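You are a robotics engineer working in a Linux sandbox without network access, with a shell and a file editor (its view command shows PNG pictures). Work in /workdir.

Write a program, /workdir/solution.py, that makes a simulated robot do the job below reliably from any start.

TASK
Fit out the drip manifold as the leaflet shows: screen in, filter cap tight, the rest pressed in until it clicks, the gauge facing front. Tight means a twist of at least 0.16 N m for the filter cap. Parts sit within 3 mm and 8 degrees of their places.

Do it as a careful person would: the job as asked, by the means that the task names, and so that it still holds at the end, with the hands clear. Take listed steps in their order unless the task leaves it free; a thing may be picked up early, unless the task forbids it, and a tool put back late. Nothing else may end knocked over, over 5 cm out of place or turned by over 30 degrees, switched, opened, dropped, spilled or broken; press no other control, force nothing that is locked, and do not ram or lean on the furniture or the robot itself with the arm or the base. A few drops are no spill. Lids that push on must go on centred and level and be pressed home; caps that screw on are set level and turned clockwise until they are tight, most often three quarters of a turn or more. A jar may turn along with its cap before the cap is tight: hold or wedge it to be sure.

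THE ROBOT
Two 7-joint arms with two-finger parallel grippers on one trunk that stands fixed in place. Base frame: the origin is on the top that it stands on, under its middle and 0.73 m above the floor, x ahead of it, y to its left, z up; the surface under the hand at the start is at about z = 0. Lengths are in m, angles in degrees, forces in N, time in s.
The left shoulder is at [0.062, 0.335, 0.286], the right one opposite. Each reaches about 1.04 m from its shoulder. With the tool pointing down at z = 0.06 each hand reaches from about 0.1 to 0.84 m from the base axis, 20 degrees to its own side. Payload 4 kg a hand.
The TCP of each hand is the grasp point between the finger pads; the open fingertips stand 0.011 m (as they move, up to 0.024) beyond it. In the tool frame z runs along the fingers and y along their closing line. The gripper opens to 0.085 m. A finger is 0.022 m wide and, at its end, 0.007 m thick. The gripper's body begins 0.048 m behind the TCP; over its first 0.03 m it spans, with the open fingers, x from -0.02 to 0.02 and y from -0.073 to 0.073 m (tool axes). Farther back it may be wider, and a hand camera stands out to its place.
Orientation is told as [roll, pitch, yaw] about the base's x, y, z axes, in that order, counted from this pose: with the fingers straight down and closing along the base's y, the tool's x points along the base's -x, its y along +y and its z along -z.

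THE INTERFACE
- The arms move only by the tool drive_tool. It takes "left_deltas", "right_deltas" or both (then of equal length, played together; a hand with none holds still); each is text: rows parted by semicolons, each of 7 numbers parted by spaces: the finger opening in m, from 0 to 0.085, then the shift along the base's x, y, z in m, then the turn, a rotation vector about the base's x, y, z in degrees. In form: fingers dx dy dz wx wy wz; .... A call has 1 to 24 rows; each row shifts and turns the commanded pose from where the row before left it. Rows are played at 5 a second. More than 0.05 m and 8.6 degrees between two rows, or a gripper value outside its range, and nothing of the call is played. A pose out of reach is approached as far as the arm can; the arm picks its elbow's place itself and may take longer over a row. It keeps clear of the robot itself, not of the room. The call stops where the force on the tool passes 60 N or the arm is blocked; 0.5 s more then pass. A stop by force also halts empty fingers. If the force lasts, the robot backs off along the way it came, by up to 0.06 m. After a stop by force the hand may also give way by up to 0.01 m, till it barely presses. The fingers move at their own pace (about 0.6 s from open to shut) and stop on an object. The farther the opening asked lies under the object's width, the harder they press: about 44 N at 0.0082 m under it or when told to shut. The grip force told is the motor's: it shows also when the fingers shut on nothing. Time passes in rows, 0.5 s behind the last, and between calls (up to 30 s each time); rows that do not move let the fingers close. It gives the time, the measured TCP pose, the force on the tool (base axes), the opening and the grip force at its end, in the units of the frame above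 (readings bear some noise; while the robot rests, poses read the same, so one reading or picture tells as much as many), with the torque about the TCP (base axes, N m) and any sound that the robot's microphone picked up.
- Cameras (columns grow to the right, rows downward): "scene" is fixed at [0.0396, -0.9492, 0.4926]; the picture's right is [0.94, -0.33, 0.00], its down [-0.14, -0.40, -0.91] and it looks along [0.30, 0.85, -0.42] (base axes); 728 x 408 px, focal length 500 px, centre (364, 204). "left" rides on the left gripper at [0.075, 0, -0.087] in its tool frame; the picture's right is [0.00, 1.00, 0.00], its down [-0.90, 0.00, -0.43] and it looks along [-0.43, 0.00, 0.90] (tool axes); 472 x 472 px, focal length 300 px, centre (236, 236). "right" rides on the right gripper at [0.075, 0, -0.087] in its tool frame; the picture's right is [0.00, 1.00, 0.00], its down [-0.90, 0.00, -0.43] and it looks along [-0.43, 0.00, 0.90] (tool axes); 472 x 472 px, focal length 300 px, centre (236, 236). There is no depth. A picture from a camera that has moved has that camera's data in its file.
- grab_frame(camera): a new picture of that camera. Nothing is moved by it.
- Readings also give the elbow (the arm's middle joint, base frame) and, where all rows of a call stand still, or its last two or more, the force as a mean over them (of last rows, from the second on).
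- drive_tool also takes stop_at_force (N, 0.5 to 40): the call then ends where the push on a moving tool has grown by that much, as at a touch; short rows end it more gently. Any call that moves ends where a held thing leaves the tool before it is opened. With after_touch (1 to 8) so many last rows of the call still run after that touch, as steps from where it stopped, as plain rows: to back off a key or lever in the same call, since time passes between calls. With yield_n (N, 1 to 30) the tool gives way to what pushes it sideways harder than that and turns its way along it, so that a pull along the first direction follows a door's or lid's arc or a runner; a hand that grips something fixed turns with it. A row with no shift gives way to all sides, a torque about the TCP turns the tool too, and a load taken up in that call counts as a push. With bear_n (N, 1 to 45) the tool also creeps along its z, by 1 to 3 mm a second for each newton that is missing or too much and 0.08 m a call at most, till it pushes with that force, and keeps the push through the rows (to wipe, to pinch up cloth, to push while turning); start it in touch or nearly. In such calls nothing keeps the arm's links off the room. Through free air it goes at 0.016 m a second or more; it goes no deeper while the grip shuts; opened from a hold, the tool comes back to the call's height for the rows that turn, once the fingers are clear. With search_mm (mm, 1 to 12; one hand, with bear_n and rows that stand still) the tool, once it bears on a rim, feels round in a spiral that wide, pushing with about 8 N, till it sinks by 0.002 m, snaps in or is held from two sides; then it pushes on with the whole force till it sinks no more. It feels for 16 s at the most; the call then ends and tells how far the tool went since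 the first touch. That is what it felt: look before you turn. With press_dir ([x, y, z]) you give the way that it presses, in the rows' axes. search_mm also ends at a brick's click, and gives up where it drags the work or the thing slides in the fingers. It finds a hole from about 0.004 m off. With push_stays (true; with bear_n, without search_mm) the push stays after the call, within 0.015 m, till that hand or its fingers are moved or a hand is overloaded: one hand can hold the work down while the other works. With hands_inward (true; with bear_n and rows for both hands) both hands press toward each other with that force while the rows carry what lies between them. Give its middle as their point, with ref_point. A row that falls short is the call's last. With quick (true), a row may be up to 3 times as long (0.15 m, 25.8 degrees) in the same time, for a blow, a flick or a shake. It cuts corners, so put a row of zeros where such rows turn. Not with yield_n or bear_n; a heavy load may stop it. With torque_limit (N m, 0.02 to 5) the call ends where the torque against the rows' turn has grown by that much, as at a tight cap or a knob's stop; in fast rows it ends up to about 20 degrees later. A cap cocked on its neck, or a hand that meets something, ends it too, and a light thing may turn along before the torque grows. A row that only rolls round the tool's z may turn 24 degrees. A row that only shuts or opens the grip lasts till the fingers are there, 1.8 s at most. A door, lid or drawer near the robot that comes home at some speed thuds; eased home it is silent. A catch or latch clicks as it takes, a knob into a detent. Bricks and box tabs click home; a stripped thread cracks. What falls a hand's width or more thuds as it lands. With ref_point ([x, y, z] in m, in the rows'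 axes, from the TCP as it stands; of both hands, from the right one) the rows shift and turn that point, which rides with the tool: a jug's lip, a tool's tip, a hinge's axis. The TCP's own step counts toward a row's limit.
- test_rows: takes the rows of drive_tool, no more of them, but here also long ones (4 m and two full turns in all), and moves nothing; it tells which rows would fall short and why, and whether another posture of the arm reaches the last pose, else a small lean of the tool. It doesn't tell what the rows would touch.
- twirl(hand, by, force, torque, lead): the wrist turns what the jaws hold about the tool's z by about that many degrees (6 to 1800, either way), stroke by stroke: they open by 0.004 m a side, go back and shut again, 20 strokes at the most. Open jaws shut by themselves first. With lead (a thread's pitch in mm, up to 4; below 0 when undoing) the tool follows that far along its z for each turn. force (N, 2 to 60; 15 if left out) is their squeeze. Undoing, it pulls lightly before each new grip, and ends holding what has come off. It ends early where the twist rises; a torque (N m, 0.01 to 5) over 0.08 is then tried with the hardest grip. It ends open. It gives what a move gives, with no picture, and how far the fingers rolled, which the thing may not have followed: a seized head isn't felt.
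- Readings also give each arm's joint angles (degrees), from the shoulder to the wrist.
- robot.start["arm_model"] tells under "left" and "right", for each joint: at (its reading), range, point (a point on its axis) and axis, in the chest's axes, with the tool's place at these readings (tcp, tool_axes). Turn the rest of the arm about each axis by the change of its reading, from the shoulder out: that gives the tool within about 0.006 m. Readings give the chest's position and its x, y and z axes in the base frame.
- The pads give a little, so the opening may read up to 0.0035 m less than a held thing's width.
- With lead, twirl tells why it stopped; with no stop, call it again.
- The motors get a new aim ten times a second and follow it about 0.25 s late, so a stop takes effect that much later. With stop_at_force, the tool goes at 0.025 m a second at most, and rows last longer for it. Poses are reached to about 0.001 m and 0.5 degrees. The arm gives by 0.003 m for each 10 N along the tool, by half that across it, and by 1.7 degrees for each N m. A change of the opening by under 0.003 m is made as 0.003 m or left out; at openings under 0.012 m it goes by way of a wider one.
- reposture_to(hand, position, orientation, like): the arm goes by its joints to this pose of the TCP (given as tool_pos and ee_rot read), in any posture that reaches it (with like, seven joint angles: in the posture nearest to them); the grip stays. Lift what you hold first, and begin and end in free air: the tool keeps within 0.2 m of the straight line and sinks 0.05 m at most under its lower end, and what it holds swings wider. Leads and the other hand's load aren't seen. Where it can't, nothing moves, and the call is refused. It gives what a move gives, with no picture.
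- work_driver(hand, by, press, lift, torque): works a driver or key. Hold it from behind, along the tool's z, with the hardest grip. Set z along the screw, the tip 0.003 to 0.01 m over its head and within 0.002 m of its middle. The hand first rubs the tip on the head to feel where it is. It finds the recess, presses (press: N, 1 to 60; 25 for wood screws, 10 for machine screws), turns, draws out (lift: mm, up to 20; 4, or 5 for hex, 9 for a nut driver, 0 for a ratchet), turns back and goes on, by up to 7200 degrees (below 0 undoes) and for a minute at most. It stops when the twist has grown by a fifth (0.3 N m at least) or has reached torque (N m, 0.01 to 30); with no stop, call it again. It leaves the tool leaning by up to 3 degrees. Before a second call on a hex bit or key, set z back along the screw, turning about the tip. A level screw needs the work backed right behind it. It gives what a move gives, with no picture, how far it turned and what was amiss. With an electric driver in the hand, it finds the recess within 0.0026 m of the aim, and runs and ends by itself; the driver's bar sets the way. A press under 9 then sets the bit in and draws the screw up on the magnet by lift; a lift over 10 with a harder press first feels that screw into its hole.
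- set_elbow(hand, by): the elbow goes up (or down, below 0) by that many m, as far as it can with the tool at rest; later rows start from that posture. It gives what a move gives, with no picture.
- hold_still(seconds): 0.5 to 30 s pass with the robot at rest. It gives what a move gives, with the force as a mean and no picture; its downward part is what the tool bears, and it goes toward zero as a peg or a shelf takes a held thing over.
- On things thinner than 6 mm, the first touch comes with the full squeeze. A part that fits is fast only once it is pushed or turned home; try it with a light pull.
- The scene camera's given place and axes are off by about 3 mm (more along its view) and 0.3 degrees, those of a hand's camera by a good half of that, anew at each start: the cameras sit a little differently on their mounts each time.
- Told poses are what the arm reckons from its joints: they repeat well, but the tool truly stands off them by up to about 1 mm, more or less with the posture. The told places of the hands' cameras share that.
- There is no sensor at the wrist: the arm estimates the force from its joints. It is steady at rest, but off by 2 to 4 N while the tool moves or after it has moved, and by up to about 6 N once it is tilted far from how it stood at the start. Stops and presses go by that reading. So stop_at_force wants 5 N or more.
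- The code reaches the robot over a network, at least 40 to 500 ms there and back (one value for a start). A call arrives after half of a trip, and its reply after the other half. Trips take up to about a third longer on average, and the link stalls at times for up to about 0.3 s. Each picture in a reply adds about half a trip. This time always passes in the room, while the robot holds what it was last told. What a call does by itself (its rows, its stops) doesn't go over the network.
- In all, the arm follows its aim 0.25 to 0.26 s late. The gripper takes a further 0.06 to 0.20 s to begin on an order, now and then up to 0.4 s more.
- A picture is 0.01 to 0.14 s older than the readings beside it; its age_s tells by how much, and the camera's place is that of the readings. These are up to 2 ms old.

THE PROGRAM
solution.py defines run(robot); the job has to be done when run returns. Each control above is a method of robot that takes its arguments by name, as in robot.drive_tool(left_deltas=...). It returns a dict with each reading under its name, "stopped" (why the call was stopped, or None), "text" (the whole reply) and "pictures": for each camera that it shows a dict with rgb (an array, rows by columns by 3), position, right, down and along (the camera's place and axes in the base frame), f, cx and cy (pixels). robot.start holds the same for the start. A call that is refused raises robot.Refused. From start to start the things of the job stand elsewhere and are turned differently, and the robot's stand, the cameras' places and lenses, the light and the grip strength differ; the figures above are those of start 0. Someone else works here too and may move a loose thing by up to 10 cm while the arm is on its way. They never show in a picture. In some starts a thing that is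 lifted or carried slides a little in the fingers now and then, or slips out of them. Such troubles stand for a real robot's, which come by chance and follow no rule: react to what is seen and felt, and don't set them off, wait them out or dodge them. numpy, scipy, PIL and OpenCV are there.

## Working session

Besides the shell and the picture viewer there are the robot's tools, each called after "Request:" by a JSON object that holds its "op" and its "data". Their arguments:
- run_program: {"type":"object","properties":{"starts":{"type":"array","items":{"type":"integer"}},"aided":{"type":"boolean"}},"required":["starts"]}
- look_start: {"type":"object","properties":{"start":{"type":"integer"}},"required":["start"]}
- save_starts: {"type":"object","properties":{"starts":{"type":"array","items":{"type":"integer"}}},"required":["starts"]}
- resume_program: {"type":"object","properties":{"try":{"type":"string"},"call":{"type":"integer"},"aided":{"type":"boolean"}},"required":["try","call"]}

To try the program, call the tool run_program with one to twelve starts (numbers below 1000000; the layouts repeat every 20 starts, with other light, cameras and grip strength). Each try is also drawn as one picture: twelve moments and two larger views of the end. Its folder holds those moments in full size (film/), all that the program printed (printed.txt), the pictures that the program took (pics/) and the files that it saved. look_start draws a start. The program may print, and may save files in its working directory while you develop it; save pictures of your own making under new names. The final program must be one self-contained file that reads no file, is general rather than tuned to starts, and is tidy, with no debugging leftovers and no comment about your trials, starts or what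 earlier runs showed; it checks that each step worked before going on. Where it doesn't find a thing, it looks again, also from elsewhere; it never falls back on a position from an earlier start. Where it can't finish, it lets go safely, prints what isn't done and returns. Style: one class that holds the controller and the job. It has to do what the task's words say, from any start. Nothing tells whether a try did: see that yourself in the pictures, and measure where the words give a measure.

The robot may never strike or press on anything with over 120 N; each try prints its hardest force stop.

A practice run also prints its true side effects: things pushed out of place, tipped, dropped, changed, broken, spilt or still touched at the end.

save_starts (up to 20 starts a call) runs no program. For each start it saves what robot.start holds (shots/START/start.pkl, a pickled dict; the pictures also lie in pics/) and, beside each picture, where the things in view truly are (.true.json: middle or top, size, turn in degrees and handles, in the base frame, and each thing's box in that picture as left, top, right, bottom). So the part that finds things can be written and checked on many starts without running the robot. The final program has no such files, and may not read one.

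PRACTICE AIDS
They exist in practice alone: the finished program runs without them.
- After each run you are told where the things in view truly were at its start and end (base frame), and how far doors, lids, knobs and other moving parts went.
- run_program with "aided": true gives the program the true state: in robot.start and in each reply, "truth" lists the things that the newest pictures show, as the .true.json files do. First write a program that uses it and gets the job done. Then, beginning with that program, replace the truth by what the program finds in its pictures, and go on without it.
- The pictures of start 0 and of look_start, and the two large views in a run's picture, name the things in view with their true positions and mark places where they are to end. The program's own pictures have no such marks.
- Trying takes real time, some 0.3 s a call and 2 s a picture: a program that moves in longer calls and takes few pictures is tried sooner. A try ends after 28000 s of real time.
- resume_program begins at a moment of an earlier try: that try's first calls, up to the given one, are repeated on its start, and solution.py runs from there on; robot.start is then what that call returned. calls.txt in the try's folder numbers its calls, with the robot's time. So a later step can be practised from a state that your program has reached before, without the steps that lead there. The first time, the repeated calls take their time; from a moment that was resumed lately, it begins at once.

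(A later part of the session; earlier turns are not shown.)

```bash
cd /workdir; sed -n 620,1130p solution.py
```

```text
    return frame(np.c_[np.cross(side, axis), side, axis], pose[:3, 3])


def settle(kind, pose, views, supports):
    """Fits a loose part as resting flat on its support, unless it is seen to lean."""
    pose, support, _ = fit(kind.solids, pose, views, (4, 4, 1.5, 10, 10, 12), (5, 3, 2, 2),
                           step=1.5, hidden_by=supports)
    key = kind.key.points.mean(0)
    for rest, height in ways_to_rest(kind, lambda rest, z: pose[:3, 3], supports):
        up = pose[:3, :3] @ rest[2]
        if kind.round and abs(rest[2, 2]) < .1:
            up = unit(UP - pose[:3, 2] * pose[2, 2] + 1e-9)
        lean, rise = (40, 6) if rest is UPRIGHT and height == kind.racked else (13, 3)
        if up[2] > np.cos(np.radians(lean)) and abs(pose[2, 3] - height) < rise:
            rotation = turn(np.degrees(np.arccos(min(up[2], 1))) * unit(np.cross(up, UP) + 1e-9)) @ pose[:3, :3]
            flat = frame(rotation, np.r_[(pose[:3, 3] + (pose[:3, :3] - rotation) @ key)[:2], height])
            flat, firm, _ = fit(kind.solids, flat, views, (3, 3, .2, .3, .3, 8), (3, 2), step=1.5, hidden_by=supports)
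            if up[2] > np.cos(np.radians(5)) or np.nansum(firm - support) > -.06 * len(views):
                pose, support = frame(flat[:3, :3], np.r_[flat[:2, 3], height]), firm
                break
    sunk = min(grounds(supports, pose[:3, 3])) - carry(pose, kind.points)[:, 2].min()
    return levelled(kind, shifted(pose, np.clip(sunk, 0, 2) * (sunk < 7) * UP)), support


def fit_held(kind, expected, closing, view):
    """The pose of a part that may have slid and tipped between the pads, and the share of its outline that fits.

    Its distance from the camera can't be told as well as it is known, so it is left as expected.
    """
    sight = unit(expected[:3, 3] - view.eye)
    axes, tries = np.c_[np.cross(closing, sight), closing, sight], []
    for slide, tip in product((0, -2.5, 2.5, -5, 5, -8, 8, -11, 11), (0., -12., 12.)):
        start = frame(about(closing, tip) @ expected[:3, :3], expected[:3, 3] + slide * axes[:, 0])
        pose, support, _ = fit(kind.solids, start, [view], (1.2, .5, .1, .5, 3, .5), (4, 2, 2), axes,
                               wobble=0, step=1.5)
        tries.append((np.nan_to_num(support[0]) - np.dot((.015, .008), gap(pose, expected)), pose, support[0]))
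    return max(tries, key=lambda one: one[0])[1:]


def hollowness(pose, views):
    """How much the end of the cap that is taken for its mouth is seen to be hollow (above 0) or closed."""
    spokes, total = about(UP, np.arange(0, 360, 10.)) @ X, 0
    for view in views:
        rim, inside = (project(view, carry(pose, radius * spokes - 15 * UP)) for radius in (23.8, 17))
        facing = unit(pose[:3, 3] - 15 * pose[:3, 2] - view.eye) @ pose[:3, 2]
        if facing > .3 and in_sight(view, rim).mean() > .8:
            rim, inside = (sample(view.image, pixels[None, in_sight(view, rim)]).mean(2) for pixels in (rim, inside))
            total += facing * np.clip((.62 - np.percentile(inside, 15) / np.median(rim)) / .2, -1, 1)
    return total


def right_way_round(pose, views, expected, supports):
    """The cap's pose with its mouth at the end that looks hollow, or else where it was last known to be."""
    flipped = pose @ frame(INVERTED)
    earlier = sum(thing.pose[:3, 2] @ pose[:3, 2] for thing in expected if thing.name == 'cap')
    if hollowness(pose, views) - hollowness(flipped, views) + .25 * earlier < 0:
        return settle(KINDS['cap'], flipped, views, supports)[0]
    return pose


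def find_parts(views, names, expected, known, supports, within):
    """The loose parts in some views.

    expected: parts as they were last seen; known: solids that are no parts; within: tells whether a place counts.
    """
    taken = [grown(paint(known, frame(), view), 2) for view in views]
    found = []
    for name in names:
        kind, tried = KINDS[name], []
        for view, mask in zip(views, taken):
            spots = [pixel for pixel in blobs(view, kind, mask)
                     if within(point := on_level(view, pixel, 20)) and in_range(view, point[None], TRUNK)]
            earlier = [thing.pose for thing in expected if thing.name == name
                       and within(thing.pose[:3, 3]) and shows_well(view, thing.pose[None, :3, 3], TRUNK)]
            for guess in earlier + [guess for pixel in spots for guess in guesses(view, kind, pixel, supports)]:
                if any(close(guess, other, 3, 10) for other in tried):
                    continue
                tried.append(guess)
                pose, edges = settle(kind, guess, views, supports)
                tones, covers = zip(*(likeness(kind.solids, pose, other) for other in views))
                areas = np.array([cover.sum() for cover in covers]) * np.isfinite(tones) * np.isfinite(edges)
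                if areas.any() and any(in_sight(other, project(other, pose[None, :3, 3])) for other in views):
                    tone, edge = (np.nansum(areas * np.array(x)) / areas.sum() for x in (tones, edges))
                    brightness = np.median(np.vstack([other.image[cover] for other, cover in zip(views, covers)]))
                    if tone > .2 and edge > .5 and tone + edge > 1.1 and (name != 'stopper' or brightness < 68):
                        found.append(Bag(name=name, pose=pose, tone=tone, edge=edge, covers=covers,
                                         weight=(1 + tone) * edge * np.sqrt(areas.sum())))
    parts = []
    for thing in sorted(found, key=lambda thing: -thing.weight):
        shared = sum((cover & mask).sum() for cover, mask in zip(thing.covers, taken))
        if shared < .5 * sum(cover.sum() for cover in thing.covers):
            taken = [mask | cover for cover, mask in zip(thing.covers, taken)]
            parts.append(thing)
            if thing.name == 'cap':
                thing.pose = right_way_round(thing.pose, views, expected, supports)
    return parts


# ---------------------------------------------------------------- planning

MAP_CORNER, MAP_SIZE = np.array([[-400, -1000], [1300, 2000]])

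# For fingers, links and body: the least gap sideways, an ample one, and the least gap below.
GAPS = (1, 5, .8), (4, 10, 3), (7, 22, 5)
PLAY = 5


def relief(solids):
    """Maps of the heights above which each portion of the gripper is clear of some solids, just and amply.

    The fingers and their links may reach under an overhang.
    """
    low, every = np.zeros((2, *MAP_SIZE), 'f4')
    for s in sorted(solids, key=lambda s: s.points[:, 2].max()):
        hull = cv2.convexHull(((s.points[:, :2] - MAP_CORNER)[:, ::-1] * 8).round().astype('i4'))
        for heights in (every, low) if s.points[:, 2].min() < OVERHANG else (every,):
            cv2.fillConvexPoly(heights, hull, float(s.points[:, 2].max()), shift=3)

    def widened(heights, by):
        shape = cv2.MORPH_ELLIPSE if by < 8 else cv2.MORPH_RECT
        return cv2.dilate(heights, cv2.getStructuringElement(shape, (2 * by + 1,) * 2))

    return [(widened(heights, least) + below, widened(every, ample) + below)
            for heights, (least, ample, below) in zip((low, low, every), GAPS)]


def headroom(heights, points, poses):
    """How far some points that ride with each pose stay above a height map."""
    spots = carry(poses.astype('f4'), points.astype('f4'))
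    cells = np.clip((spots[..., :2] - MAP_CORNER + .5).astype('i4'), 0, MAP_SIZE - 1)
    return (spots[..., 2] - heights[cells[..., 0], cells[..., 1]]).min(-1)


@lru_cache(maxsize=None)
def gripper_skin(width, play=0):
    """Points on the fingers, links and body of a gripper that shuts to a width from some more."""
    (pads, _, _), (fingers, links, body) = gripper(width), gripper(min(width + play, OPEN))
    return skin(pads[:2] + fingers, 3), skin(links, 7), skin(body, 15)


def crowding(maps, clouds, poses):
    """0 for tool poses that are amply clear, more for tight ones, infinite for those that touch."""
    cost = np.zeros(len(poses))
    for (least, ample), cloud in zip(maps, clouds):
        for chunk in np.array_split(np.flatnonzero(cost < np.inf), len(poses) // 300 + 1):
            touches, tight = (headroom(heights, cloud, poses[chunk]) < 0 for heights in (least, ample))
            cost[chunk] += np.where(touches, np.inf, .8 * tight)
    return cost


@lru_cache(maxsize=None)
def grasps(name):
    """The tool's poses in a part's frame by which it may be held, with their widths, uses and costs.

    The hand leans so that a part picked up lying can be put down upright. The pads sit off centre where they lean,
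    so that their lower corner stays above the ground.
    """
    kind, found = KINDS[name], []
    leans = [(angle, 5.5 * np.sin(np.radians(2 * angle))) for angle in (0, 15, 25, 32, 38, 45, 52)]
    leans += [(0, 6), (15, 6.5)]
    leans += [(-angle, -offset) for angle, offset in leans[1:]]
    for axis, z, reach, use in kind.holds:
        along = kind.points @ axis
        point = z * UP + axis * ((along.max() + along.min()) / 2 - z * axis[2])
        across = [way for way in np.vstack([np.eye(3), -np.eye(3)])
                  if abs(way @ axis) < .01 and (way[0] >= 0 or not kind.round)]
        for down, (angle, offset), side in product(across, leans, (1, -1)):
            forward, sine = about(axis, angle) @ down, np.sin(np.radians(angle))
            depth = (reach - 11 * abs(sine) + offset * sine) / (forward @ down)
            if depth > 2.9:
                tcp = point + offset * np.cross(axis, forward) + (depth - fingertip(np.ptp(along))) * forward
                pose = frame(np.c_[np.cross(side * axis, forward), side * axis, forward], tcp)
                fits = use == 'fit' or use == 'screw' and angle == offset == 0
                skew = 1 + abs(axis[2] * np.hypot(*axis[:2])) * 4 if use == 'free' else 0
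                cost = skew + abs(offset) / 20 + (use == 'shift') * (2.5 if kind.barbed and axis[2] > .9 else .3)
                found.append((pose, round(np.ptp(along)), fits, use == 'free', cost))
    return Bag(**dict(zip(('poses', 'widths', 'fits', 'skew', 'costs'), map(np.array, zip(*found)))))


def alike(kind, pose):
    """The poses that can't be told from this one and may serve for a grasp."""
    return pose[None] if kind.round and abs(pose[2, 2]) < .9 else pose @ kind.spins


def ways_to_put_down(kind, pose):
    """The (turn, height of the middle) with which a part may be put down anew; upside down only if it is so."""
    return [(levelled(kind, frame(about(UP, yaw) @ rest))[:3, :3], height)
            for rest, height in kind.rests + kind.topples if rest[2, 2] > -.9 or pose[2, 2] < -.9
            for yaw in ([0.] if kind.round and abs(rest[2, 2]) > .9 else np.arange(0, 360, 30.))]


def ways_out(thing, solids, headings):
    """The straight shifts by which a part can be pushed without being wedged against some solids."""
    lengths = np.arange(0, 345, 5)
    shifts = lengths[:, None, None] * (about(UP, headings) @ X)
    spots = thing.pose[:3, 3] + shifts
    room = np.min([(spots @ s.planes[:, :3].T + s.planes[:, 3]).max(-1) for s in solids], axis=0)
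    clear = np.minimum.accumulate(room) > np.minimum(room[0], 10) - 2
    return shifts[clear & np.isin(lengths, (20, 35, 60, 100, 160, 220, 280, 340))[:, None]]


def pushes(thing, way):
    """Poses of the shut gripper with its tips behind a part; how far each has to go to touch it, and its drawback."""
    choices = product(range(0, 360, 90), (-45, -25, 0, 25, 45), range(-16, 17, 4), range(-6, 13, 3), (10, 15, 25))
    yaw, lean, aside, rise, back = np.transpose(list(choices))
    rotations = about(UP, yaw + np.degrees(np.arctan2(way[1], way[0]))) @ about(Y, lean) @ DOWN
    extent = (KINDS[thing.name].points @ thing.pose[:3, :3].T @ -way).max()
    tips = np.c_[aside, rise, -extent - back] @ np.array([np.cross(UP, way), UP, way])
    poses, pads = frame(rotations, tips - rotations[..., 2] * fingertip(SHUT)), gripper_skin(SHUT)[0]
    spots = carry(poses, pads[pads[:, 2] > 12][::3])
    miss = np.linalg.norm(np.cross(spots, way), axis=-1)
    slack, miss = -np.where(miss < 7.5, spots @ way, -np.inf).max(1) - 7, miss.min(1)
    some = miss < 6.5
    return shifted(poses[some], thing.pose[:3, 3]), slack[some], (miss[some] / 3) ** 2 + abs(aside[some]) / 10


def seat_pose(name, place):
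    return frame(position=(*place, KINDS[name].seat))


def roundabouts(here, there, count=150):
    """Pairs of postures, the hand pointing about down, by which the arm may get round something tall; near first."""
    spread = np.outer(np.linspace(.3, 1, count), (40, 15, 25, 15, 0, 90))[:, None]
    dice = np.random.default_rng(0)
    share = np.stack([dice.uniform(0, .3, count), dice.uniform(.3, 1, count)], 1)[..., None]
    share = np.where(dice.random((count, 1, 1)) < .5, share, 1 - share[:, ::-1])
    knots = here + share * (there - here) + spread * dice.normal(size=(count, 2, 6))
    knots[..., 4] = 180 - knots[..., 1] - knots[..., 2] + dice.uniform(-30, 30, (count, 2))
    return knots.clip(*LIMITS)


def with_ends(path):
    """Raises a height profile so that it climbs once and comes down once."""
    path = cv2.dilate(path[None], np.ones((1, 9), 'u1'))[0]
    return np.minimum(np.maximum.accumulate(path), np.maximum.accumulate(path[::-1])[::-1])


def line(start, end, count=40):
    share = np.linspace(0, 1, count)[:, None]
    return frame(turn(share * turn_vector(end[:3, :3] @ start[:3, :3].T)) @ start[:3, :3],
                 start[:3, 3] + share * (end[:3, 3] - start[:3, 3]))


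def rows_along(path, step):
    """The shifts and turns that follow a path of poses in rows of at most a step's length."""
    def steps(poses):
        return np.diff(poses[:, :3, 3], axis=0), turn_vector(poses[1:, :3, :3] @ np.swapaxes(poses[:-1, :3, :3], 1, 2))

    shifts, turns = steps(path)
    lengths = np.maximum(np.linalg.norm(shifts, axis=1) / step, np.linalg.norm(turns, axis=1) / 8)
    progress = np.r_[0, np.cumsum(lengths + 1e-9)]
    at = np.interp(np.linspace(0, progress[-1], int(progress[-1]) + 2), progress, np.arange(len(path)))
    index = at.astype(int).clip(0, len(path) - 2)
    share = (at - index)[:, None]
    poses = frame(turn(turns[index] * share) @ path[index, :3, :3], path[index, :3, 3] + shifts[index] * share)
    shifts, turns = steps(poses)
    return np.c_[shifts / 1000, turns]


# ---------------------------------------------------------------- the controller and the job

class ManifoldFitter:
    """A step that goes wrong raises RuntimeError: the hand puts down what it holds, and the step is tried anew.

    A part that can't be found or got at raises LookupError: its step is put off.
    """

    PATIENCE = 2000  # seconds after which no new attempt is begun

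    def __init__(self, robot):
        self.robot, self.state = robot, dict(robot.start)
        self.opening = {hand: min(self.width(hand), OPEN) for hand in SIDE}
        self.gains, self.lens = {}, {hand: np.zeros(6) for hand in SIDE}
        self.board = self.leaflet = self.manifold = self.hand = self.held = None
        self.loose, self.fitted, self.failed, self.fruitless, self.stiff = [], [], [], [], set()
        self.unseen = np.zeros((0, 3))
        self.clicked = self.manifold_lost = self.left_at_seat = self.last_round = False

    # ---- readings and plain moves

    def call(self, control, **arguments):
        reply = getattr(self.robot, control)(**arguments)
        self.state.update(reply)
        self.clicked |= 'heard: snap' in reply['text'] or 'heard: click' in reply['text']
        return reply

    def tool(self, hand=None):
        hand = hand or self.hand
        rotation = Rotation.from_euler('xyz', self.state[hand + '_ee_rot'], degrees=True).as_matrix() @ DOWN
        return frame(rotation, np.multiply(self.state[hand + '_tool_pos'], 1000))

    def width(self, hand=None):
        return self.state[(hand or self.hand) + '_width'] * 1000

    def grip(self):
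        return self.state[self.hand + '_grip_force']

    def in_time(self):
        return self.state['t'] < self.PATIENCE

    def posture(self):
        """The joint angles that the present pose has with the elbow up."""
        both = postures(self.hand, self.tool())
        wrist = np.multiply(self.state[self.hand + '_joint angles'][4:], (SIDE[self.hand], 1, SIDE[self.hand]))
        both[:, 3:] = wrist + (both[:, 3:] - wrist + 180) % 360 - 180
        return both[np.argmin(abs(both[:, 3:] - wrist) @ (1, 3, 1))]

    def play(self, rows, **options):
        """Plays rows of shifts and turns. Tells why the hand was stopped, if it was."""
        lines = [' '.join(f'{x:.5f}' for x in (self.opening[self.hand] / 1000, *row)) for row in rows]
        for first in range(0, len(lines), 24):
            deltas = '; '.join(lines[first:first + 24])
            stopped = self.call('drive_tool', **{self.hand + '_deltas': deltas}, **options)['stopped']
            if stopped:
                break
        if self.held and self.grip() < 4:
            name, self.held = self.held.name, None
            self.lose_track(self.tool()[:3, 3])
            raise RuntimeError(f'the {name} slipped out of the fingers')
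        return stopped

    def move(self, target, step=30, **options):
        return self.play(rows_along(line(self.tool(), target), step), **options)

    def lift(self, height, step=30):
        self.move(shifted(self.tool(), height * UP), step)

    def lower(self, target, force=7):
        """Moves gently to a pose, or as far as a touch."""
        return self.move(target, 2.5, stop_at_force=force)

    def fingers(self, opening):
        self.opening[self.hand] = float(np.clip(opening, 0, OPEN))
        self.play(np.zeros((1, 6)))

    # ---- the room, and ways through it

    def assembly(self):
        return MANIFOLD + [s for name, place in self.fitted for s in placed(KINDS[name].solids, seat_pose(name, place))]

    def fixtures(self):
        return placed(self.assembly() + BRACKETS, self.manifold)

    def supports(self):
        return placed(BOARD[:4], self.board) + placed(MANIFOLD[:1], self.manifold)

    def no_parts(self):
        """The solids that might be taken for loose parts."""
        return self.fixtures()[1:] + placed(PICTURES, self.leaflet)

    def obstacles(self, without=None):
        if self.manifold is None:
            return TRUNK + UNEXPLORED
        things = [s for thing in self.loose if thing is not without
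                  for s in placed(KINDS[thing.name].solids, thing.pose)]
        return TRUNK + placed(BOARD + BENCH, self.board) + placed(SLOPE, self.leaflet) + self.fixtures() + things

    def margin(self, points):
        """How far some points lie inside the mat's edge."""
        return (MAT - abs(points[..., :2] - self.board[:2, 3])).min(-1)

    def on_table(self, points, inset):
        spots = points[..., :2] - self.board[:2, 3]
        return np.minimum(spots - TABLE[0], TABLE[1] - spots).min(-1) > inset

    def parking(self, hand):
        """Where a hand waits while the other works."""
        if hand == 'right':
            return frame(about(UP, -80) @ DOWN, (140, -720, 220))
        return frame(DOWN, (420, 370 if self.board is None else self.board[1, 3] + 440, 250))

    def elbow_room(self, hand, joints=None):
        """How far an elbow keeps from the window: now, or at some joint angles."""
        limit = 465 if self.board is None else self.board[1, 3] + 535
        if joints is None:
            return limit - self.state[hand + '_elbow'][1] * 1000
        return limit - SHOULDER[hand][1] - SIDE[hand] * UPPER_ARM * np.sin(np.radians(joints[..., :2])).prod(-1)

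    def effort(self, hand, poses):
        """How hard it is for a hand to reach some tool poses and keep its arm clear; more where it failed before."""
        joints = postures(hand, poses)
        near = distance_to_arm(OTHER[hand], self.parking(OTHER[hand]), poses) < 200
        again = sum(np.linalg.norm((poses - failed)[:, :2] * (30, 30, 30, 1), axis=(1, 2)) < 10
                    for failed in self.failed)
        return np.where(near | (self.elbow_room(hand, joints[0]) < 45), np.inf, strain(joints).min(0) + 3 * again)

    def bulk(self):
        """Points on the hand and on what it holds, in the tool frame."""
        points = [cloud[::4] for cloud in gripper_skin(5 * round(self.width() / 5))]
        if self.held:
            points.append(carry(np.linalg.inv(self.held.grasp), KINDS[self.held.name].points))
        return np.vstack(points)

    def in_the_open(self, pose, heights):
        """The tool pose itself or, if that is close beside something tall, the nearest one that is clear."""
        outward = np.multiply.outer((0, 20, 50, 90, 140), about(UP, np.arange(0, 360, 45.)) @ X).reshape(-1, 3)
        shifts = np.vstack([outward + rise * UP for rise in (0, 60, 130)])
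        room = headroom(heights, self.bulk(), shifted(pose, shifts))
        lengths = np.where(room > 0, np.linalg.norm(shifts, axis=1), np.inf)
        return pose if room[0] > -250 else shifted(pose, shifts[lengths.argmin()])

    def route(self, knots, target, heights):
        """A path through some postures to a pose, raised clear of everything, or None."""
        joints = np.vstack([np.linspace(a, b, int(abs(b - a).max()) + 2) for a, b in zip(knots, knots[1:])])
        path = arm_at(self.hand, joints)[1]
        rise = with_ends(path[:, 2, 3] + np.maximum(15 - headroom(heights, self.bulk(), path), 0)) - path[:, 2, 3]
        path = shifted(path, np.outer(rise, UP))
        arm, apart = postures(self.hand, path)[0], distance_to_arm(OTHER[self.hand], self.tool(OTHER[self.hand]), path)
        room = self.elbow_room(self.hand, arm)
        if (rise.max() < 300 and (arm[:, 1:3] > np.minimum((4, 15), knots[0][1:3] - 1)).all()
                and apart.min() > min(170, apart[0] - 10, apart[-1] - 10) and room.min() > min(35, room[0] - 5)):
            return np.vstack([line(self.tool(), path[0]), path, line(path[-1], target)])

    def follow(self, path):
        """Plays a path, in short pieces while the elbow is near the window: the arm may swing it out on its own."""
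        rows, stopped = rows_along(path, 28 if self.held else 45), None
        while len(rows) and not stopped:
            count = int(np.clip(self.elbow_room(self.hand) / 20, 3, 24))
            rows, stopped = rows[count:], self.play(rows[:count])
            if self.elbow_room(self.hand) < min(80, self.elbow_room(self.hand, self.posture()) - 25):
                self.call('set_elbow', hand=self.hand, by=.3)
        return stopped

    def find_way(self, target, maps):
        """A path to a pose that clears the known things, and if it can, any loose part wherever that may be."""
        here, both = self.posture(), postures(self.hand, target)
        there = both[np.argmin(np.minimum(strain(both), 9) + abs(both - here).max(1) / 300)]
        azimuth, *_, spin = (here + there) / 2
        detours = [np.r_[share * azimuth, 25, 115, 0, 40, spin] for share in (1, 0)]
        detours += [np.r_[there[0], here[1:]], np.r_[here[0], there[1:]]]
        least, ample = maps
        tallest = 78 if any(map(self.needed, ('screen', 'cap', 'gauge'))) else 38
        plain = [(knots, heights) for heights in (ample.clip(tallest), ample, least)
                 for knots in [[], *([detour] for detour in detours)]]
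        paths = (self.route([here, *knots, there], target, heights)
                 for knots, heights in chain(plain, ((knots, least) for knots in roundabouts(here, there))))
        return next((path for path in paths if path is not None), None)

    def travel(self, target):
        """Goes to a pose over whatever is or may be in the way, and comes straight down to it."""
        maps = relief(self.obstacles())[-1]
        start, gate = (self.in_the_open(pose, maps[0]) for pose in (self.tool(), target))
        if not close(self.tool(), start, 1, 1):
            self.move(start)
        path = self.find_way(gate, maps)
        trouble = 'there is no clear way' if path is None else self.follow(path)
        if not trouble and not close(self.tool(), target, 1.5, 1) and close(self.tool(), gate, 25, 15):
            trouble = self.move(target)
        if trouble or not close(self.tool(), target, 4, 2):
            self.failed.append(target)
            raise RuntimeError(f'the {self.hand} hand did not arrive: {trouble or "it fell short"}')

    def straighten(self):
        """Brings the elbow back over the arm, where the planning expects it; by the joints if the arm is tangled."""
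        def astray():
            return np.linalg.norm(arm_at(hand, self.posture())[0] - np.multiply(self.state[hand + '_elbow'], 1000))

        hand = self.hand
        if self.state[hand + '_joint angles'][1] >= 0 and astray() > 60:
            self.call('set_elbow', hand=hand, by=.3)
        joints = self.state[hand + '_joint angles']
        if joints[1] < 0 or astray() > 200 or max(abs(joints[4]), abs(joints[6])) > 165:
            place = SHOULDER[hand] * (0, 1, 0) + (450, 0, 300)
            azimuth, shoulder, elbow, roll, bend, spin = postures(hand, frame(DOWN, place))[0].clip(-140, 140)
            self.lift(max(220 - self.tool()[2, 3], 0))
            try:
                self.call('reposture_to', hand=hand, position=list(place / 1000), orientation=[0, 0, 0],
                          like=[-azimuth, shoulder, 0, elbow, SIDE[hand] * roll, bend, SIDE[hand] * spin])
            except self.robot.Refused:
                self.call('set_elbow', hand=hand, by=.3)

    def park(self):
        self.straighten()
        self.travel(self.easiest(frame(about(UP, np.arange(0, 360, 30.)) @ DOWN, self.parking(self.hand)[:3, 3])))

    def use(self, hand):
        """Makes a hand the working one, with the other out of its way."""
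        if hand != self.hand:
            self.hand = OTHER[hand]
            self.park()
            self.hand = hand
        self.straighten()

    def easiest(self, poses, costs=0):
        """Of some tool poses, the one that is easy on the arm and quickly reached."""
        joints = postures(self.hand, poses)
        costs = costs + (strain(joints) + abs(joints - self.posture()).max(-1) / 120).min(0)
        if costs.min() == np.inf:
            raise RuntimeError('a place is out of reach')
        return poses[costs.argmin()]

    # ---- looking

    def picture(self):
        hand = self.hand
        shot = self.call('grab_frame', camera=hand)['pictures'][hand]
        view = adjusted(Bag(hand=hand, image=shot['rgb'].astype('f4'), eye=np.multiply(shot['position'], 1000),
                            axes=Rotation.from_matrix([shot['right'], shot['down'], shot['along']]).as_matrix(),
                            focal=shot['f'], centre=np.array([shot['cx'], shot['cy']]) - .5), self.lens[hand])
        fingers, links, body = gripper(min(self.width(), OPEN))
        own = paint(fingers + links + body[:1], self.tool(), view) > 0
        if self.gains.get(hand) is None:
            self.gains[hand] = white_balance(view.image, ~grown(~own, 4))
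        view.image *= 1 if self.gains[hand] is None else self.gains[hand]
        view.tones = tone_maps(view.image)
        view.free = np.pad(~grown(own, 4 if self.held else 6)[4:-4, 4:-4], 4).astype('f4')
        return view

    def look(self, point, distance, offsets=(0,), yaws=range(0, 360, 15), rather=None):
        """Pictures of a point from about a distance, with the camera shifted sideways by each offset.
```

```bash
cd /workdir; sed -n 1130,1480p solution.py
```

```text
        They are taken by the working hand; or, if a hand is preferred, by the other only where that sees much better.
        """
        yaw, lean, extra = np.array(list(product(yaws, (-30, -15, 0, 12, 25, 40), (0, 40, 90))), float).T
        rotations = about(UP, yaw) @ about(Y, lean) @ DOWN
        eyes = point - (distance + extra)[:, None] * (rotations @ GAZE)
        poses, maps = frame(rotations, eyes - rotations @ LENS), relief(self.obstacles())
        drawback = abs(lean - 12) / 30 + 2 * (lean < -20) + extra / 50
        drawback += sum(1.5 * (np.linalg.norm(eyes - eye, axis=1) < 110) for eye in self.fruitless)
        asides = [poses @ frame(position=offset * Y) for offset in offsets]
        for aside in asides:
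            drawback += 4 * crowding(maps, gripper_skin(OPEN), shifted(aside, -10 * UP))
            drawback += 3 * ~in_line(point, carry(aside, LENS[None])[:, 0], TRUNK)
        costs = {hand: drawback + sum(self.effort(hand, aside) for aside in asides) for hand in SIDE}
        if rather:
            self.use(min(SIDE, key=lambda hand: costs[hand].min() + 2 * (hand != rather)))
        pose, views = self.easiest(poses, costs[self.hand]), []
        self.opening[self.hand] = OPEN
        spots = [pose @ frame(position=offset * Y) for offset in offsets]
        for spot in sorted(spots, key=lambda spot: gap(spot, self.tool())[0]):
            self.travel(spot)
            views.append(self.picture())
        return views

    def find_manifold(self, views):
        _, guess = find_plate(views, 'metal', (200, 65), 15, np.arange(-90, 90, 4.), self.board[0, 3] + 175)
        tries = [fit(self.assembly(), guess @ frame(about(UP, yaw)), views, (10, 10, 1, .5, 1, 4), (10, 7, 5, 3),
                     lens_spread=1, step=4) for yaw in (0, 180)]
        pose, support, _ = max(tries, key=lambda one: np.nansum(one[1]))
        if not (support > .55).any():
            raise RuntimeError('the manifold is not seen')
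        self.manifold = pose

    def find_leaflet(self, views):
        """Finds the sheet's foot, and along it the stretch where the paper's margin outshines the table."""
        foot = fit(SHEET, shifted(self.board, 195 * X), views, (5, .1, .1, .1, .1, .7), (9, 6, 3, 2), step=4)[0]
        along, paper = np.arange(-320, 321, 2), 0
        for view in views:
            margin, table = (project(view, carry(foot, np.outer(along, Y) + spot)) for spot in ((3, 0, 5), (-4, 0, 0)))
            contrast = (1, -1.25) @ sample(view.image[..., 2], np.array([margin, table]))
            paper += np.clip(contrast / 15, -1, 1) * in_sight(view, margin) * in_sight(view, table)
        middle = max(range(-90, 91, 2), key=lambda y: paper[abs(along - y) < 210].sum())
        self.leaflet = fit(SHEET, shifted(foot, middle * Y), views, (2, 3, .1, .1, .1, .5), (5, 3, 2), step=4)[0]

    def calibrate(self, views):
        """Finds how the working hand's camera sits on its mount, from views of the manifold."""
        along = self.manifold[:3, 0]
        yaw = np.degrees(np.arctan2(along[1], along[0]))
        for x, yaws in ((100, (yaw + 90, yaw - 90)), (-70, (yaw, yaw + 180))):
            point = self.manifold[:3, 3] + x * along + 50 * UP
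            views = views + self.look(point, 240, yaws=np.add.outer(yaws, (-30, 0, 30)).ravel())
        self.manifold, _, lens = fit(self.assembly(), self.manifold, views, (5, 5, 1, .3, 1, 2), (7, 5, 3, 2, 2),
                                     self.manifold[:3, :3], lens_spread=1, step=3)
        self.lens[self.hand] += lens[self.hand]
        return [adjusted(view, lens[self.hand]) for view in views]

    def explore(self):
        """Finds the board and the manifold, and the parts round them."""
        self.use('right')
        views = []
        for x, y in ((350, -400), (350, -170), (350, 50), (280, -280), (420, -60)):
            views += self.look(np.array([x, y, MAT_TOP]), 365, yaws=(90, -90))
            if len(views) < 3:
                continue
            _, guess = find_plate(views, 'mat', (170, 430), MAT_TOP, [0.])
            self.board, support, _ = fit(BOARD, guess, views, (8, 8, .001, .001, .001, 1), (8, 5, 3, 2),
                                         lens_spread=1, step=4)
            if np.nanmean(support) > .4:
                break
        else:
            raise RuntimeError('the board is not seen')
        self.find_leaflet(views)
        self.find_manifold(views)
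        self.loose = []
        self.lose_track(self.board[:3, 3])
        self.note(self.calibrate(views)[:-2])
        self.use('left')
        views = [self.look(self.board[:3, 3] + (-30, y, MAT_TOP), 340, yaws=(90, -90))[0] for y in (350, 180)]
        self.note(self.calibrate(views)[:-2])
        self.manifold_lost = False
        self.search(KINDS)
        return True

    def lose_track(self, point):
        """Counts the whole table as unseen, to be searched outward from a point."""
        cells = carry(self.board, np.array(list(product(*map(range, TABLE[0] + 10, TABLE[1], (25, 25)), [20]))))
        cells = cells[headroom(relief(self.obstacles())[0][0], np.zeros((1, 3)), frame(position=cells)) > -10]
        self.unseen = cells[np.argsort(np.linalg.norm(cells - point, axis=1) + 250 * (self.margin(cells) < -45))]

    def note(self, views, middle=None):
        """Brings the board and the list of loose parts up to date from some views: all over them, or round a point."""
        def missing(thing):
            tones = [likeness(KINDS[thing.name].solids, thing.pose, view)[0] for view in views
                     if shows_well(view, thing.pose[None, :3, 3], known + TRUNK)]
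            return np.isfinite(tones).any() and np.nanmax(tones) < 0

        def within(points):
            near = [np.linalg.norm((points - centre)[..., :2], axis=-1) < radius for centre, radius in areas]
            return self.on_table(points, 0) & np.any(near, axis=0)

        board, support, _ = fit(BOARD, self.board, views, (1.5, 1.5, .001, .001, .001, .1), (4, 2, 2),
                                step=3, hidden_by=self.fixtures())
        if (support > .6).any():
            self.board = board
        known = self.no_parts()
        gone = [thing for thing in self.loose if missing(thing)]
        areas = [(UP, np.inf) if middle is None else (middle, 170)] + [(thing.pose[:3, 3], 110) for thing in gone]
        found = find_parts(views, filter(self.needed, KINDS), self.loose, known, self.supports(), within)
        kept = [thing for thing in self.loose if not missing(thing)]
        found = [new for new in found if new.name != 'stopper' or not any(
            thing.name != 'stopper' and gap(thing.pose, new.pose)[0] < np.ptp(KINDS[thing.name].points[:, 0]) * .7
            for thing in kept + found)]
        self.loose = [thing for thing in kept if all(gap(thing.pose, new.pose)[0] > 15 for new in found)] + found
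        for thing in gone:
            if self.lacks(thing.name):
                self.lose_track(thing.pose[:3, 3])
        for view in views:
            self.unseen = self.unseen[~(within(self.unseen) & shows_well(view, self.unseen, known + TRUNK))]
        return found

    def needed(self, name):
        return sum(seat[0] == name for seat in SEATS if seat not in self.fitted)

    def about_table(self, name):
        return [thing for thing in self.loose if thing.name == name]

    def lacks(self, name):
        return len(self.about_table(name)) < self.needed(name)

    def search(self, names):
        """Looks over what is unseen of the table, till no part of some kinds is missing."""
        while len(self.unseen) and self.in_time() and any(map(self.lacks, names)):
            distance = np.linalg.norm(self.unseen - self.unseen[0], axis=1)
            aim, self.unseen = self.unseen[distance < 130].mean(0), self.unseen[distance > 45]
            with suppress(RuntimeError):
                self.note(self.look(aim, 280, rather=self.hand))

    def forget(self, thing):
        self.loose = [other for other in self.loose if other is not thing]

    def look_closely(self, thing, place):
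        """Finds a known part anew from close by, with the hand that is to take it. Gives None if it has gone."""
        point, plan = thing.pose[:3, 3], self.plan(thing, place, quick=True)
        try:
            both = self.look(point, 215, (-55, 55), rather=plan.hand if plan.cost < np.inf else self.hand)
            for views in (both, both[1:]):
                found = [new for new in self.note(views, point)
                         if new.name == thing.name and gap(new.pose, thing.pose)[0] < 120]
                if found:
                    new = min(found, key=lambda new: gap(new.pose, thing.pose)[0])
                    new.moved = gap(new.pose, thing.pose)[0] > 5
                    return new, views
            self.fruitless.append((both[0].eye + both[1].eye) / 2)
            return self.lose_track(point)
        finally:
            self.forget(thing)

    def locate(self, name, place):
        """A loose part of a kind, just seen from close by, and the views of it. One that may roll off goes first."""
        def drawback(thing):
            margin = self.margin(thing.pose[:3, 3])
            return min(self.plan(thing, place, quick=True).cost, 15) + np.clip(margin, 0, 30) / 10 + 20 * (margin > -2)

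        for _ in range(6):
            self.search([name])
            if not self.about_table(name):
                self.lose_track(self.board[:3, 3])
                self.search([name])
            if not self.about_table(name):
                break
            sighting = self.look_closely(min(self.about_table(name), key=drawback), place)
            if sighting:
                return sighting
        raise LookupError(f'no loose {name} is seen')

    def sight_manifold(self, view):
        """The manifold's pose as it appears from where the hand is now."""
        tries = [fit(self.assembly(), self.manifold, [view], (3, 3, .4, .1, .1, .6), reaches,
                     wobble=0, step=3, all_ways=True)
                 for reaches in ((3, 2, 2, 2), (5, 3, 2, 2), (9, 6, 3, 2, 2))]
        pose, support, _ = max(tries, key=lambda one: one[1][0])
        if not support[0] > .32 or not close(pose, self.manifold, 6, 3):
            self.manifold_lost = True
            raise RuntimeError('the manifold is not where it was')
        return pose

    # ---- choosing grasps

    def grasp_costs(self, name, placements, chosen, maps):
        """For each hand, placement and chosen grasp (True for all): the cost of the best tool pose, and that pose."""
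        kind, all_grasps = KINDS[name], grasps(name)
        variants = [alike(kind, placement) for placement in placements]
        owner = np.repeat(np.arange(len(placements)), [len(some) for some in variants])
        poses = np.vstack(variants)[:, None] @ all_grasps.poses
        variant, grasp = np.nonzero(chosen & (poses[..., 2, 2] < -.56) & (abs(poses[..., 2, 1]) < .38))
        poses = poses[variant, grasp]
        costs = np.full((2, len(placements), len(all_grasps.poses)), np.inf)
        best = np.zeros(costs.shape + (4, 4))
        if len(poses):
            efforts = np.mean([[self.effort(hand, shifted(poses, z * UP)) for hand in SIDE] for z in (0, 60)], axis=0)
            efforts += 1.5 * (1 + poses[:, 2, 2]) + 6 * abs(poses[:, 2, 1])
            for width in np.unique(all_grasps.widths[grasp]):
                some = (all_grasps.widths[grasp] == width) & (efforts.min(0) < np.inf)
                efforts[:, some] += crowding(maps, gripper_skin(width, PLAY), poses[some])
            for h, effort in enumerate(efforts):
                order = np.argsort(-effort)
                costs[h, owner[variant[order]], grasp[order]] = effort[order]
                best[h, owner[variant[order]], grasp[order]] = poses[order]
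        return costs, best

    def free_placements(self, kind, near, rests, maps):
        """Ways to put a part down on clear patches of the mat, near a point or between the arms, with drawbacks."""
        taken = cv2.distanceTransform((abs(maps[0][0] - MAT_TOP - GAPS[0][2]) < 2).astype('u1'), cv2.DIST_L2, 5)
        spots = self.board[:2, 3] + list(product(range(-140, 141, 20), range(-400, 401, 20)))
        room = taken[tuple((spots - MAP_CORNER).astype(int).T)] - np.linalg.norm(kind.points, axis=1).max()
        from_shoulder = np.min([np.linalg.norm(spots - at[:2], axis=1) for at in SHOULDER.values()], axis=0)
        distance = np.linalg.norm(spots - near[:2], axis=1)
        merit = np.minimum(room, 55) + np.minimum(from_shoulder, 330) / 5 - distance / 10
        chosen = []
        for count, ranking in ((4, -merit), (6, abs(spots[:, 1]) / 2 - merit)):
            for i in np.argsort(ranking):
                if room[i] > 15 and len(chosen) < count and all(np.hypot(*spots[i] - spots[j]) > 70 for j in chosen):
                    chosen.append(i)
        if not chosen:
            raise LookupError('there is no clear patch on the mat')
        return (np.repeat(merit[chosen[0]] - merit[chosen], len(rests)) / 40,
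                np.array([frame(rest, (*spots[i], MAT_TOP + height)) for i in chosen for rest, height in rests]))

    def round_seat(self, place, without=None):
        """The obstacles round a place on the manifold, without what the part is to be fitted to."""
        spot = carry(self.manifold, np.array([(*place, PORT_TOP)]))[0]
        return [s for s in self.obstacles(without) if np.linalg.norm((s.points.mean(0) - spot)[:2]) > 3]

    def plan(self, thing, place, quick=False, aside=False):
        """The hand and grasp to take a part with, and the tool's pose at its seat or at a spot for a new grasp."""
        name, options = thing.name, grasps(thing.name)
        maps, seat = relief(self.obstacles(thing)), self.manifold @ seat_pose(name, place)
        pick, pick_poses = self.grasp_costs(name, [thing.pose], True, maps)
        pick = pick + options.costs + [[[.7 * (hand != self.hand)]] for hand in SIDE]
        final, final_poses = self.grasp_costs(name, [seat], options.fits, relief(self.round_seat(place, thing)))
        total, targets, seats = pick + final + (np.inf if aside else 0), final_poses, True
        if quick and total.min() > 4:
            total = pick + 4
        elif total.min() > 4 and pick.min() < np.inf:
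            rests = ways_to_put_down(KINDS[name], thing.pose)
            drawback, placements = self.free_placements(KINDS[name], thing.pose[:3, 3], rests, maps)
            chosen = (pick < pick.min() + 3).any((0, 1)) | ~options.skew
            there, there_poses = self.grasp_costs(name, placements, chosen, maps)
            take = there + options.costs + [[[.5 * (hand != pick.min((1, 2)).argmin())]] for hand in (0, 1)]
            topples = (placements[:, 2, 2] > .9) & bool(KINDS[name].topples)
            take[:, topples] = np.inf
            onward = drawback + 1 + np.where(topples, 8, (take + final).min((0, 2)))
            for _ in range(3):
                by_next_spot = take + (there + onward[:, None]).min(1, keepdims=True)
                onward = np.minimum(onward, drawback + 1 + by_next_spot.min((0, 2)))
            tipped = np.array([abs(placement[2, :3] @ thing.pose[2, :3]) < .7 for placement in placements])
            detour = pick + there + onward[:, None] + np.where(tipped[:, None] & options.skew, np.inf, 0)
            if detour.min() < total.min():
                total, targets, seats = detour, there_poses, False
        h, p, g = np.unravel_index(total.argmin(), total.shape)
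        return Bag(hand=list(SIDE)[h], cost=total[h, p, g], pick=pick_poses[h, 0, g], target=targets[h, p, g],
                   seats=seats, grasp=options.poses[g], width=options.widths[g], skew=options.skew[g])

    def plan_shove(self, thing):
        """The hand and the tool's first and last pose for pushing a part to where it is easier to grasp, or None.

        A part that is pushed off the mat may roll far, so that is left to the last round.
        """
        options, middle, cloud = grasps(thing.name), thing.pose[:3, 3], gripper_skin(SHUT + 2)
        maps, with_part, supports = relief(self.obstacles(thing)), relief(self.obstacles()), self.supports()
        lengthwise = np.degrees(np.arctan2(*self.manifold[1::-1, 0]))
        shifts = ways_out(thing, self.obstacles(thing), np.r_[np.arange(0., 360, 22.5), lengthwise, lengthwise + 180])
        shifts = np.vstack([np.zeros(3), shifts[self.on_table(middle + shifts, 30)]])
        ease = options.costs + self.grasp_costs(thing.name, shifted(thing.pose, shifts), True, maps)[0]
        levels = np.array([min(grounds(supports, point, 8)) for point in middle + shifts])
        ease = ease.min((0, 2)).clip(0, 15) + np.linalg.norm(shifts, axis=1) / 100 + 4 * (levels < levels[0])
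        ease[(levels == 0) & (levels[0] > 0)] += 4 if self.last_round else np.inf
        weighed, best = {}, (ease[0] + 3, None)
        for i in np.argsort(ease[1:]) + 1:
            if ease[i] < best[0]:
                way = unit(shifts[i]).round(4)
                if tuple(way) not in weighed:
                    starts, slack, drawback = pushes(thing, way)
                    weighed[tuple(way)] = starts, slack, drawback + crowding(with_part, cloud, starts)
                starts, slack, drawback = weighed[tuple(way)]
                for hand in SIDE:
                    costs = drawback + self.effort(hand, starts) + self.effort(hand, shifted(starts, shifts[i]))
                    for j in [j for j in np.argsort(costs)[:20] if costs[j] < np.inf]:
                        path = shifted(starts[j], np.linspace(0, shifts[i] + slack[j] * way, 15))
                        cost = ease[i] + (costs[j] + crowding(maps, cloud, path).max() + (hand != self.hand)) / 3
                        if cost < best[0]:
                            best = cost, Bag(hand=hand, start=path[0], end=path[-1], shift=shifts[i])
        return best[1]

    # ---- handling

    def ample_opening(self, width, pose, solids, plays=(13, 10, 7)):
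        """The widest opening, a little over a part's width, that there is room for."""
        maps = relief(solids)
        plays = [play for play in plays if crowding(maps, gripper_skin(width, play + 2), pose[None])[0] < np.inf]
        return min(width + max(plays, default=PLAY), OPEN)

    def approach(self, thing, views, place, aside):
        """Brings the open fingers over a part and looks once more. Gives the plan, with its pick brought up to date."""
        kind = KINDS[thing.name]
        for _ in range(3):
            plan, before = self.plan(thing, place, aside=aside), thing.pose
            if plan.cost == np.inf:
                raise LookupError(f'the {thing.name} cannot be grasped where it is')
            self.use(plan.hand)
            self.opening[self.hand] = self.ample_opening(plan.width, plan.pick, self.obstacles(thing))
            self.travel(shifted(plan.pick, 42 * UP))
            views = views + [self.picture()]
            thing.pose, support = settle(kind, before, views, self.supports())
            if support[-1] < .35:
                self.failed.append(plan.pick)
                thing.pose = before
                break
            swing = (np.degrees(np.cross(before[:3, 2], thing.pose[:3, 2])) if kind.round
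                     else turn_vector(thing.pose[:3, :3] @ before[:3, :3].T))
            shift = thing.pose[:3, 3] - before[:3, 3]
            if np.linalg.norm(swing) < 6 and np.linalg.norm(shift) < 3:
                moved = frame(turn(swing * UP), before[:3, 3] + shift * (1, 1, 0))
                plan.pick = moved @ shifted(plan.pick, -before[:3, 3])
                return plan
        if kind.barbed:
            self.catch(thing)
        raise RuntimeError(f'the {thing.name} was no longer where it had been seen')

    def spot_again(self, thing, view):
        """Brings the pose of a part that may have moved up to date from a close view. Tells whether it shows there."""
        kind, others = KINDS[thing.name], [other for other in self.loose if other is not thing]
        found = [new.pose for new in find_parts([view], [thing.name], [thing], self.no_parts(), self.supports(),
                                                lambda point: np.linalg.norm(point - thing.pose[:3, 3]) < 130)]
        if not found:
            guesses_ahead = thing.pose @ frame(position=np.outer(range(-12, 43, 6), UP))
            pose, support = max((settle(kind, guess, [view], self.supports()) for guess in guesses_ahead),
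                                key=lambda one: np.nan_to_num(one[1][0]))
            found = [pose] if support[0] > .55 and likeness(kind.solids, pose, view)[0] > .3 else []
        found = [pose for pose in found if all(gap(pose, other.pose)[0] > 15 for other in others)]
        thing.pose = min(found, key=lambda pose: gap(pose, thing.pose)[0], default=thing.pose)
        return bool(found)

    def catch(self, thing):
        """Watches a small part that has moved. If it keeps creeping, grips ahead of it, to be laid aside."""
        options, solids, track = grasps(thing.name), self.obstacles(thing), []
        maps = relief(solids)
        for _ in range(7):
            view, now = self.picture(), self.state['t']
            if not self.spot_again(thing, view):
                return
```

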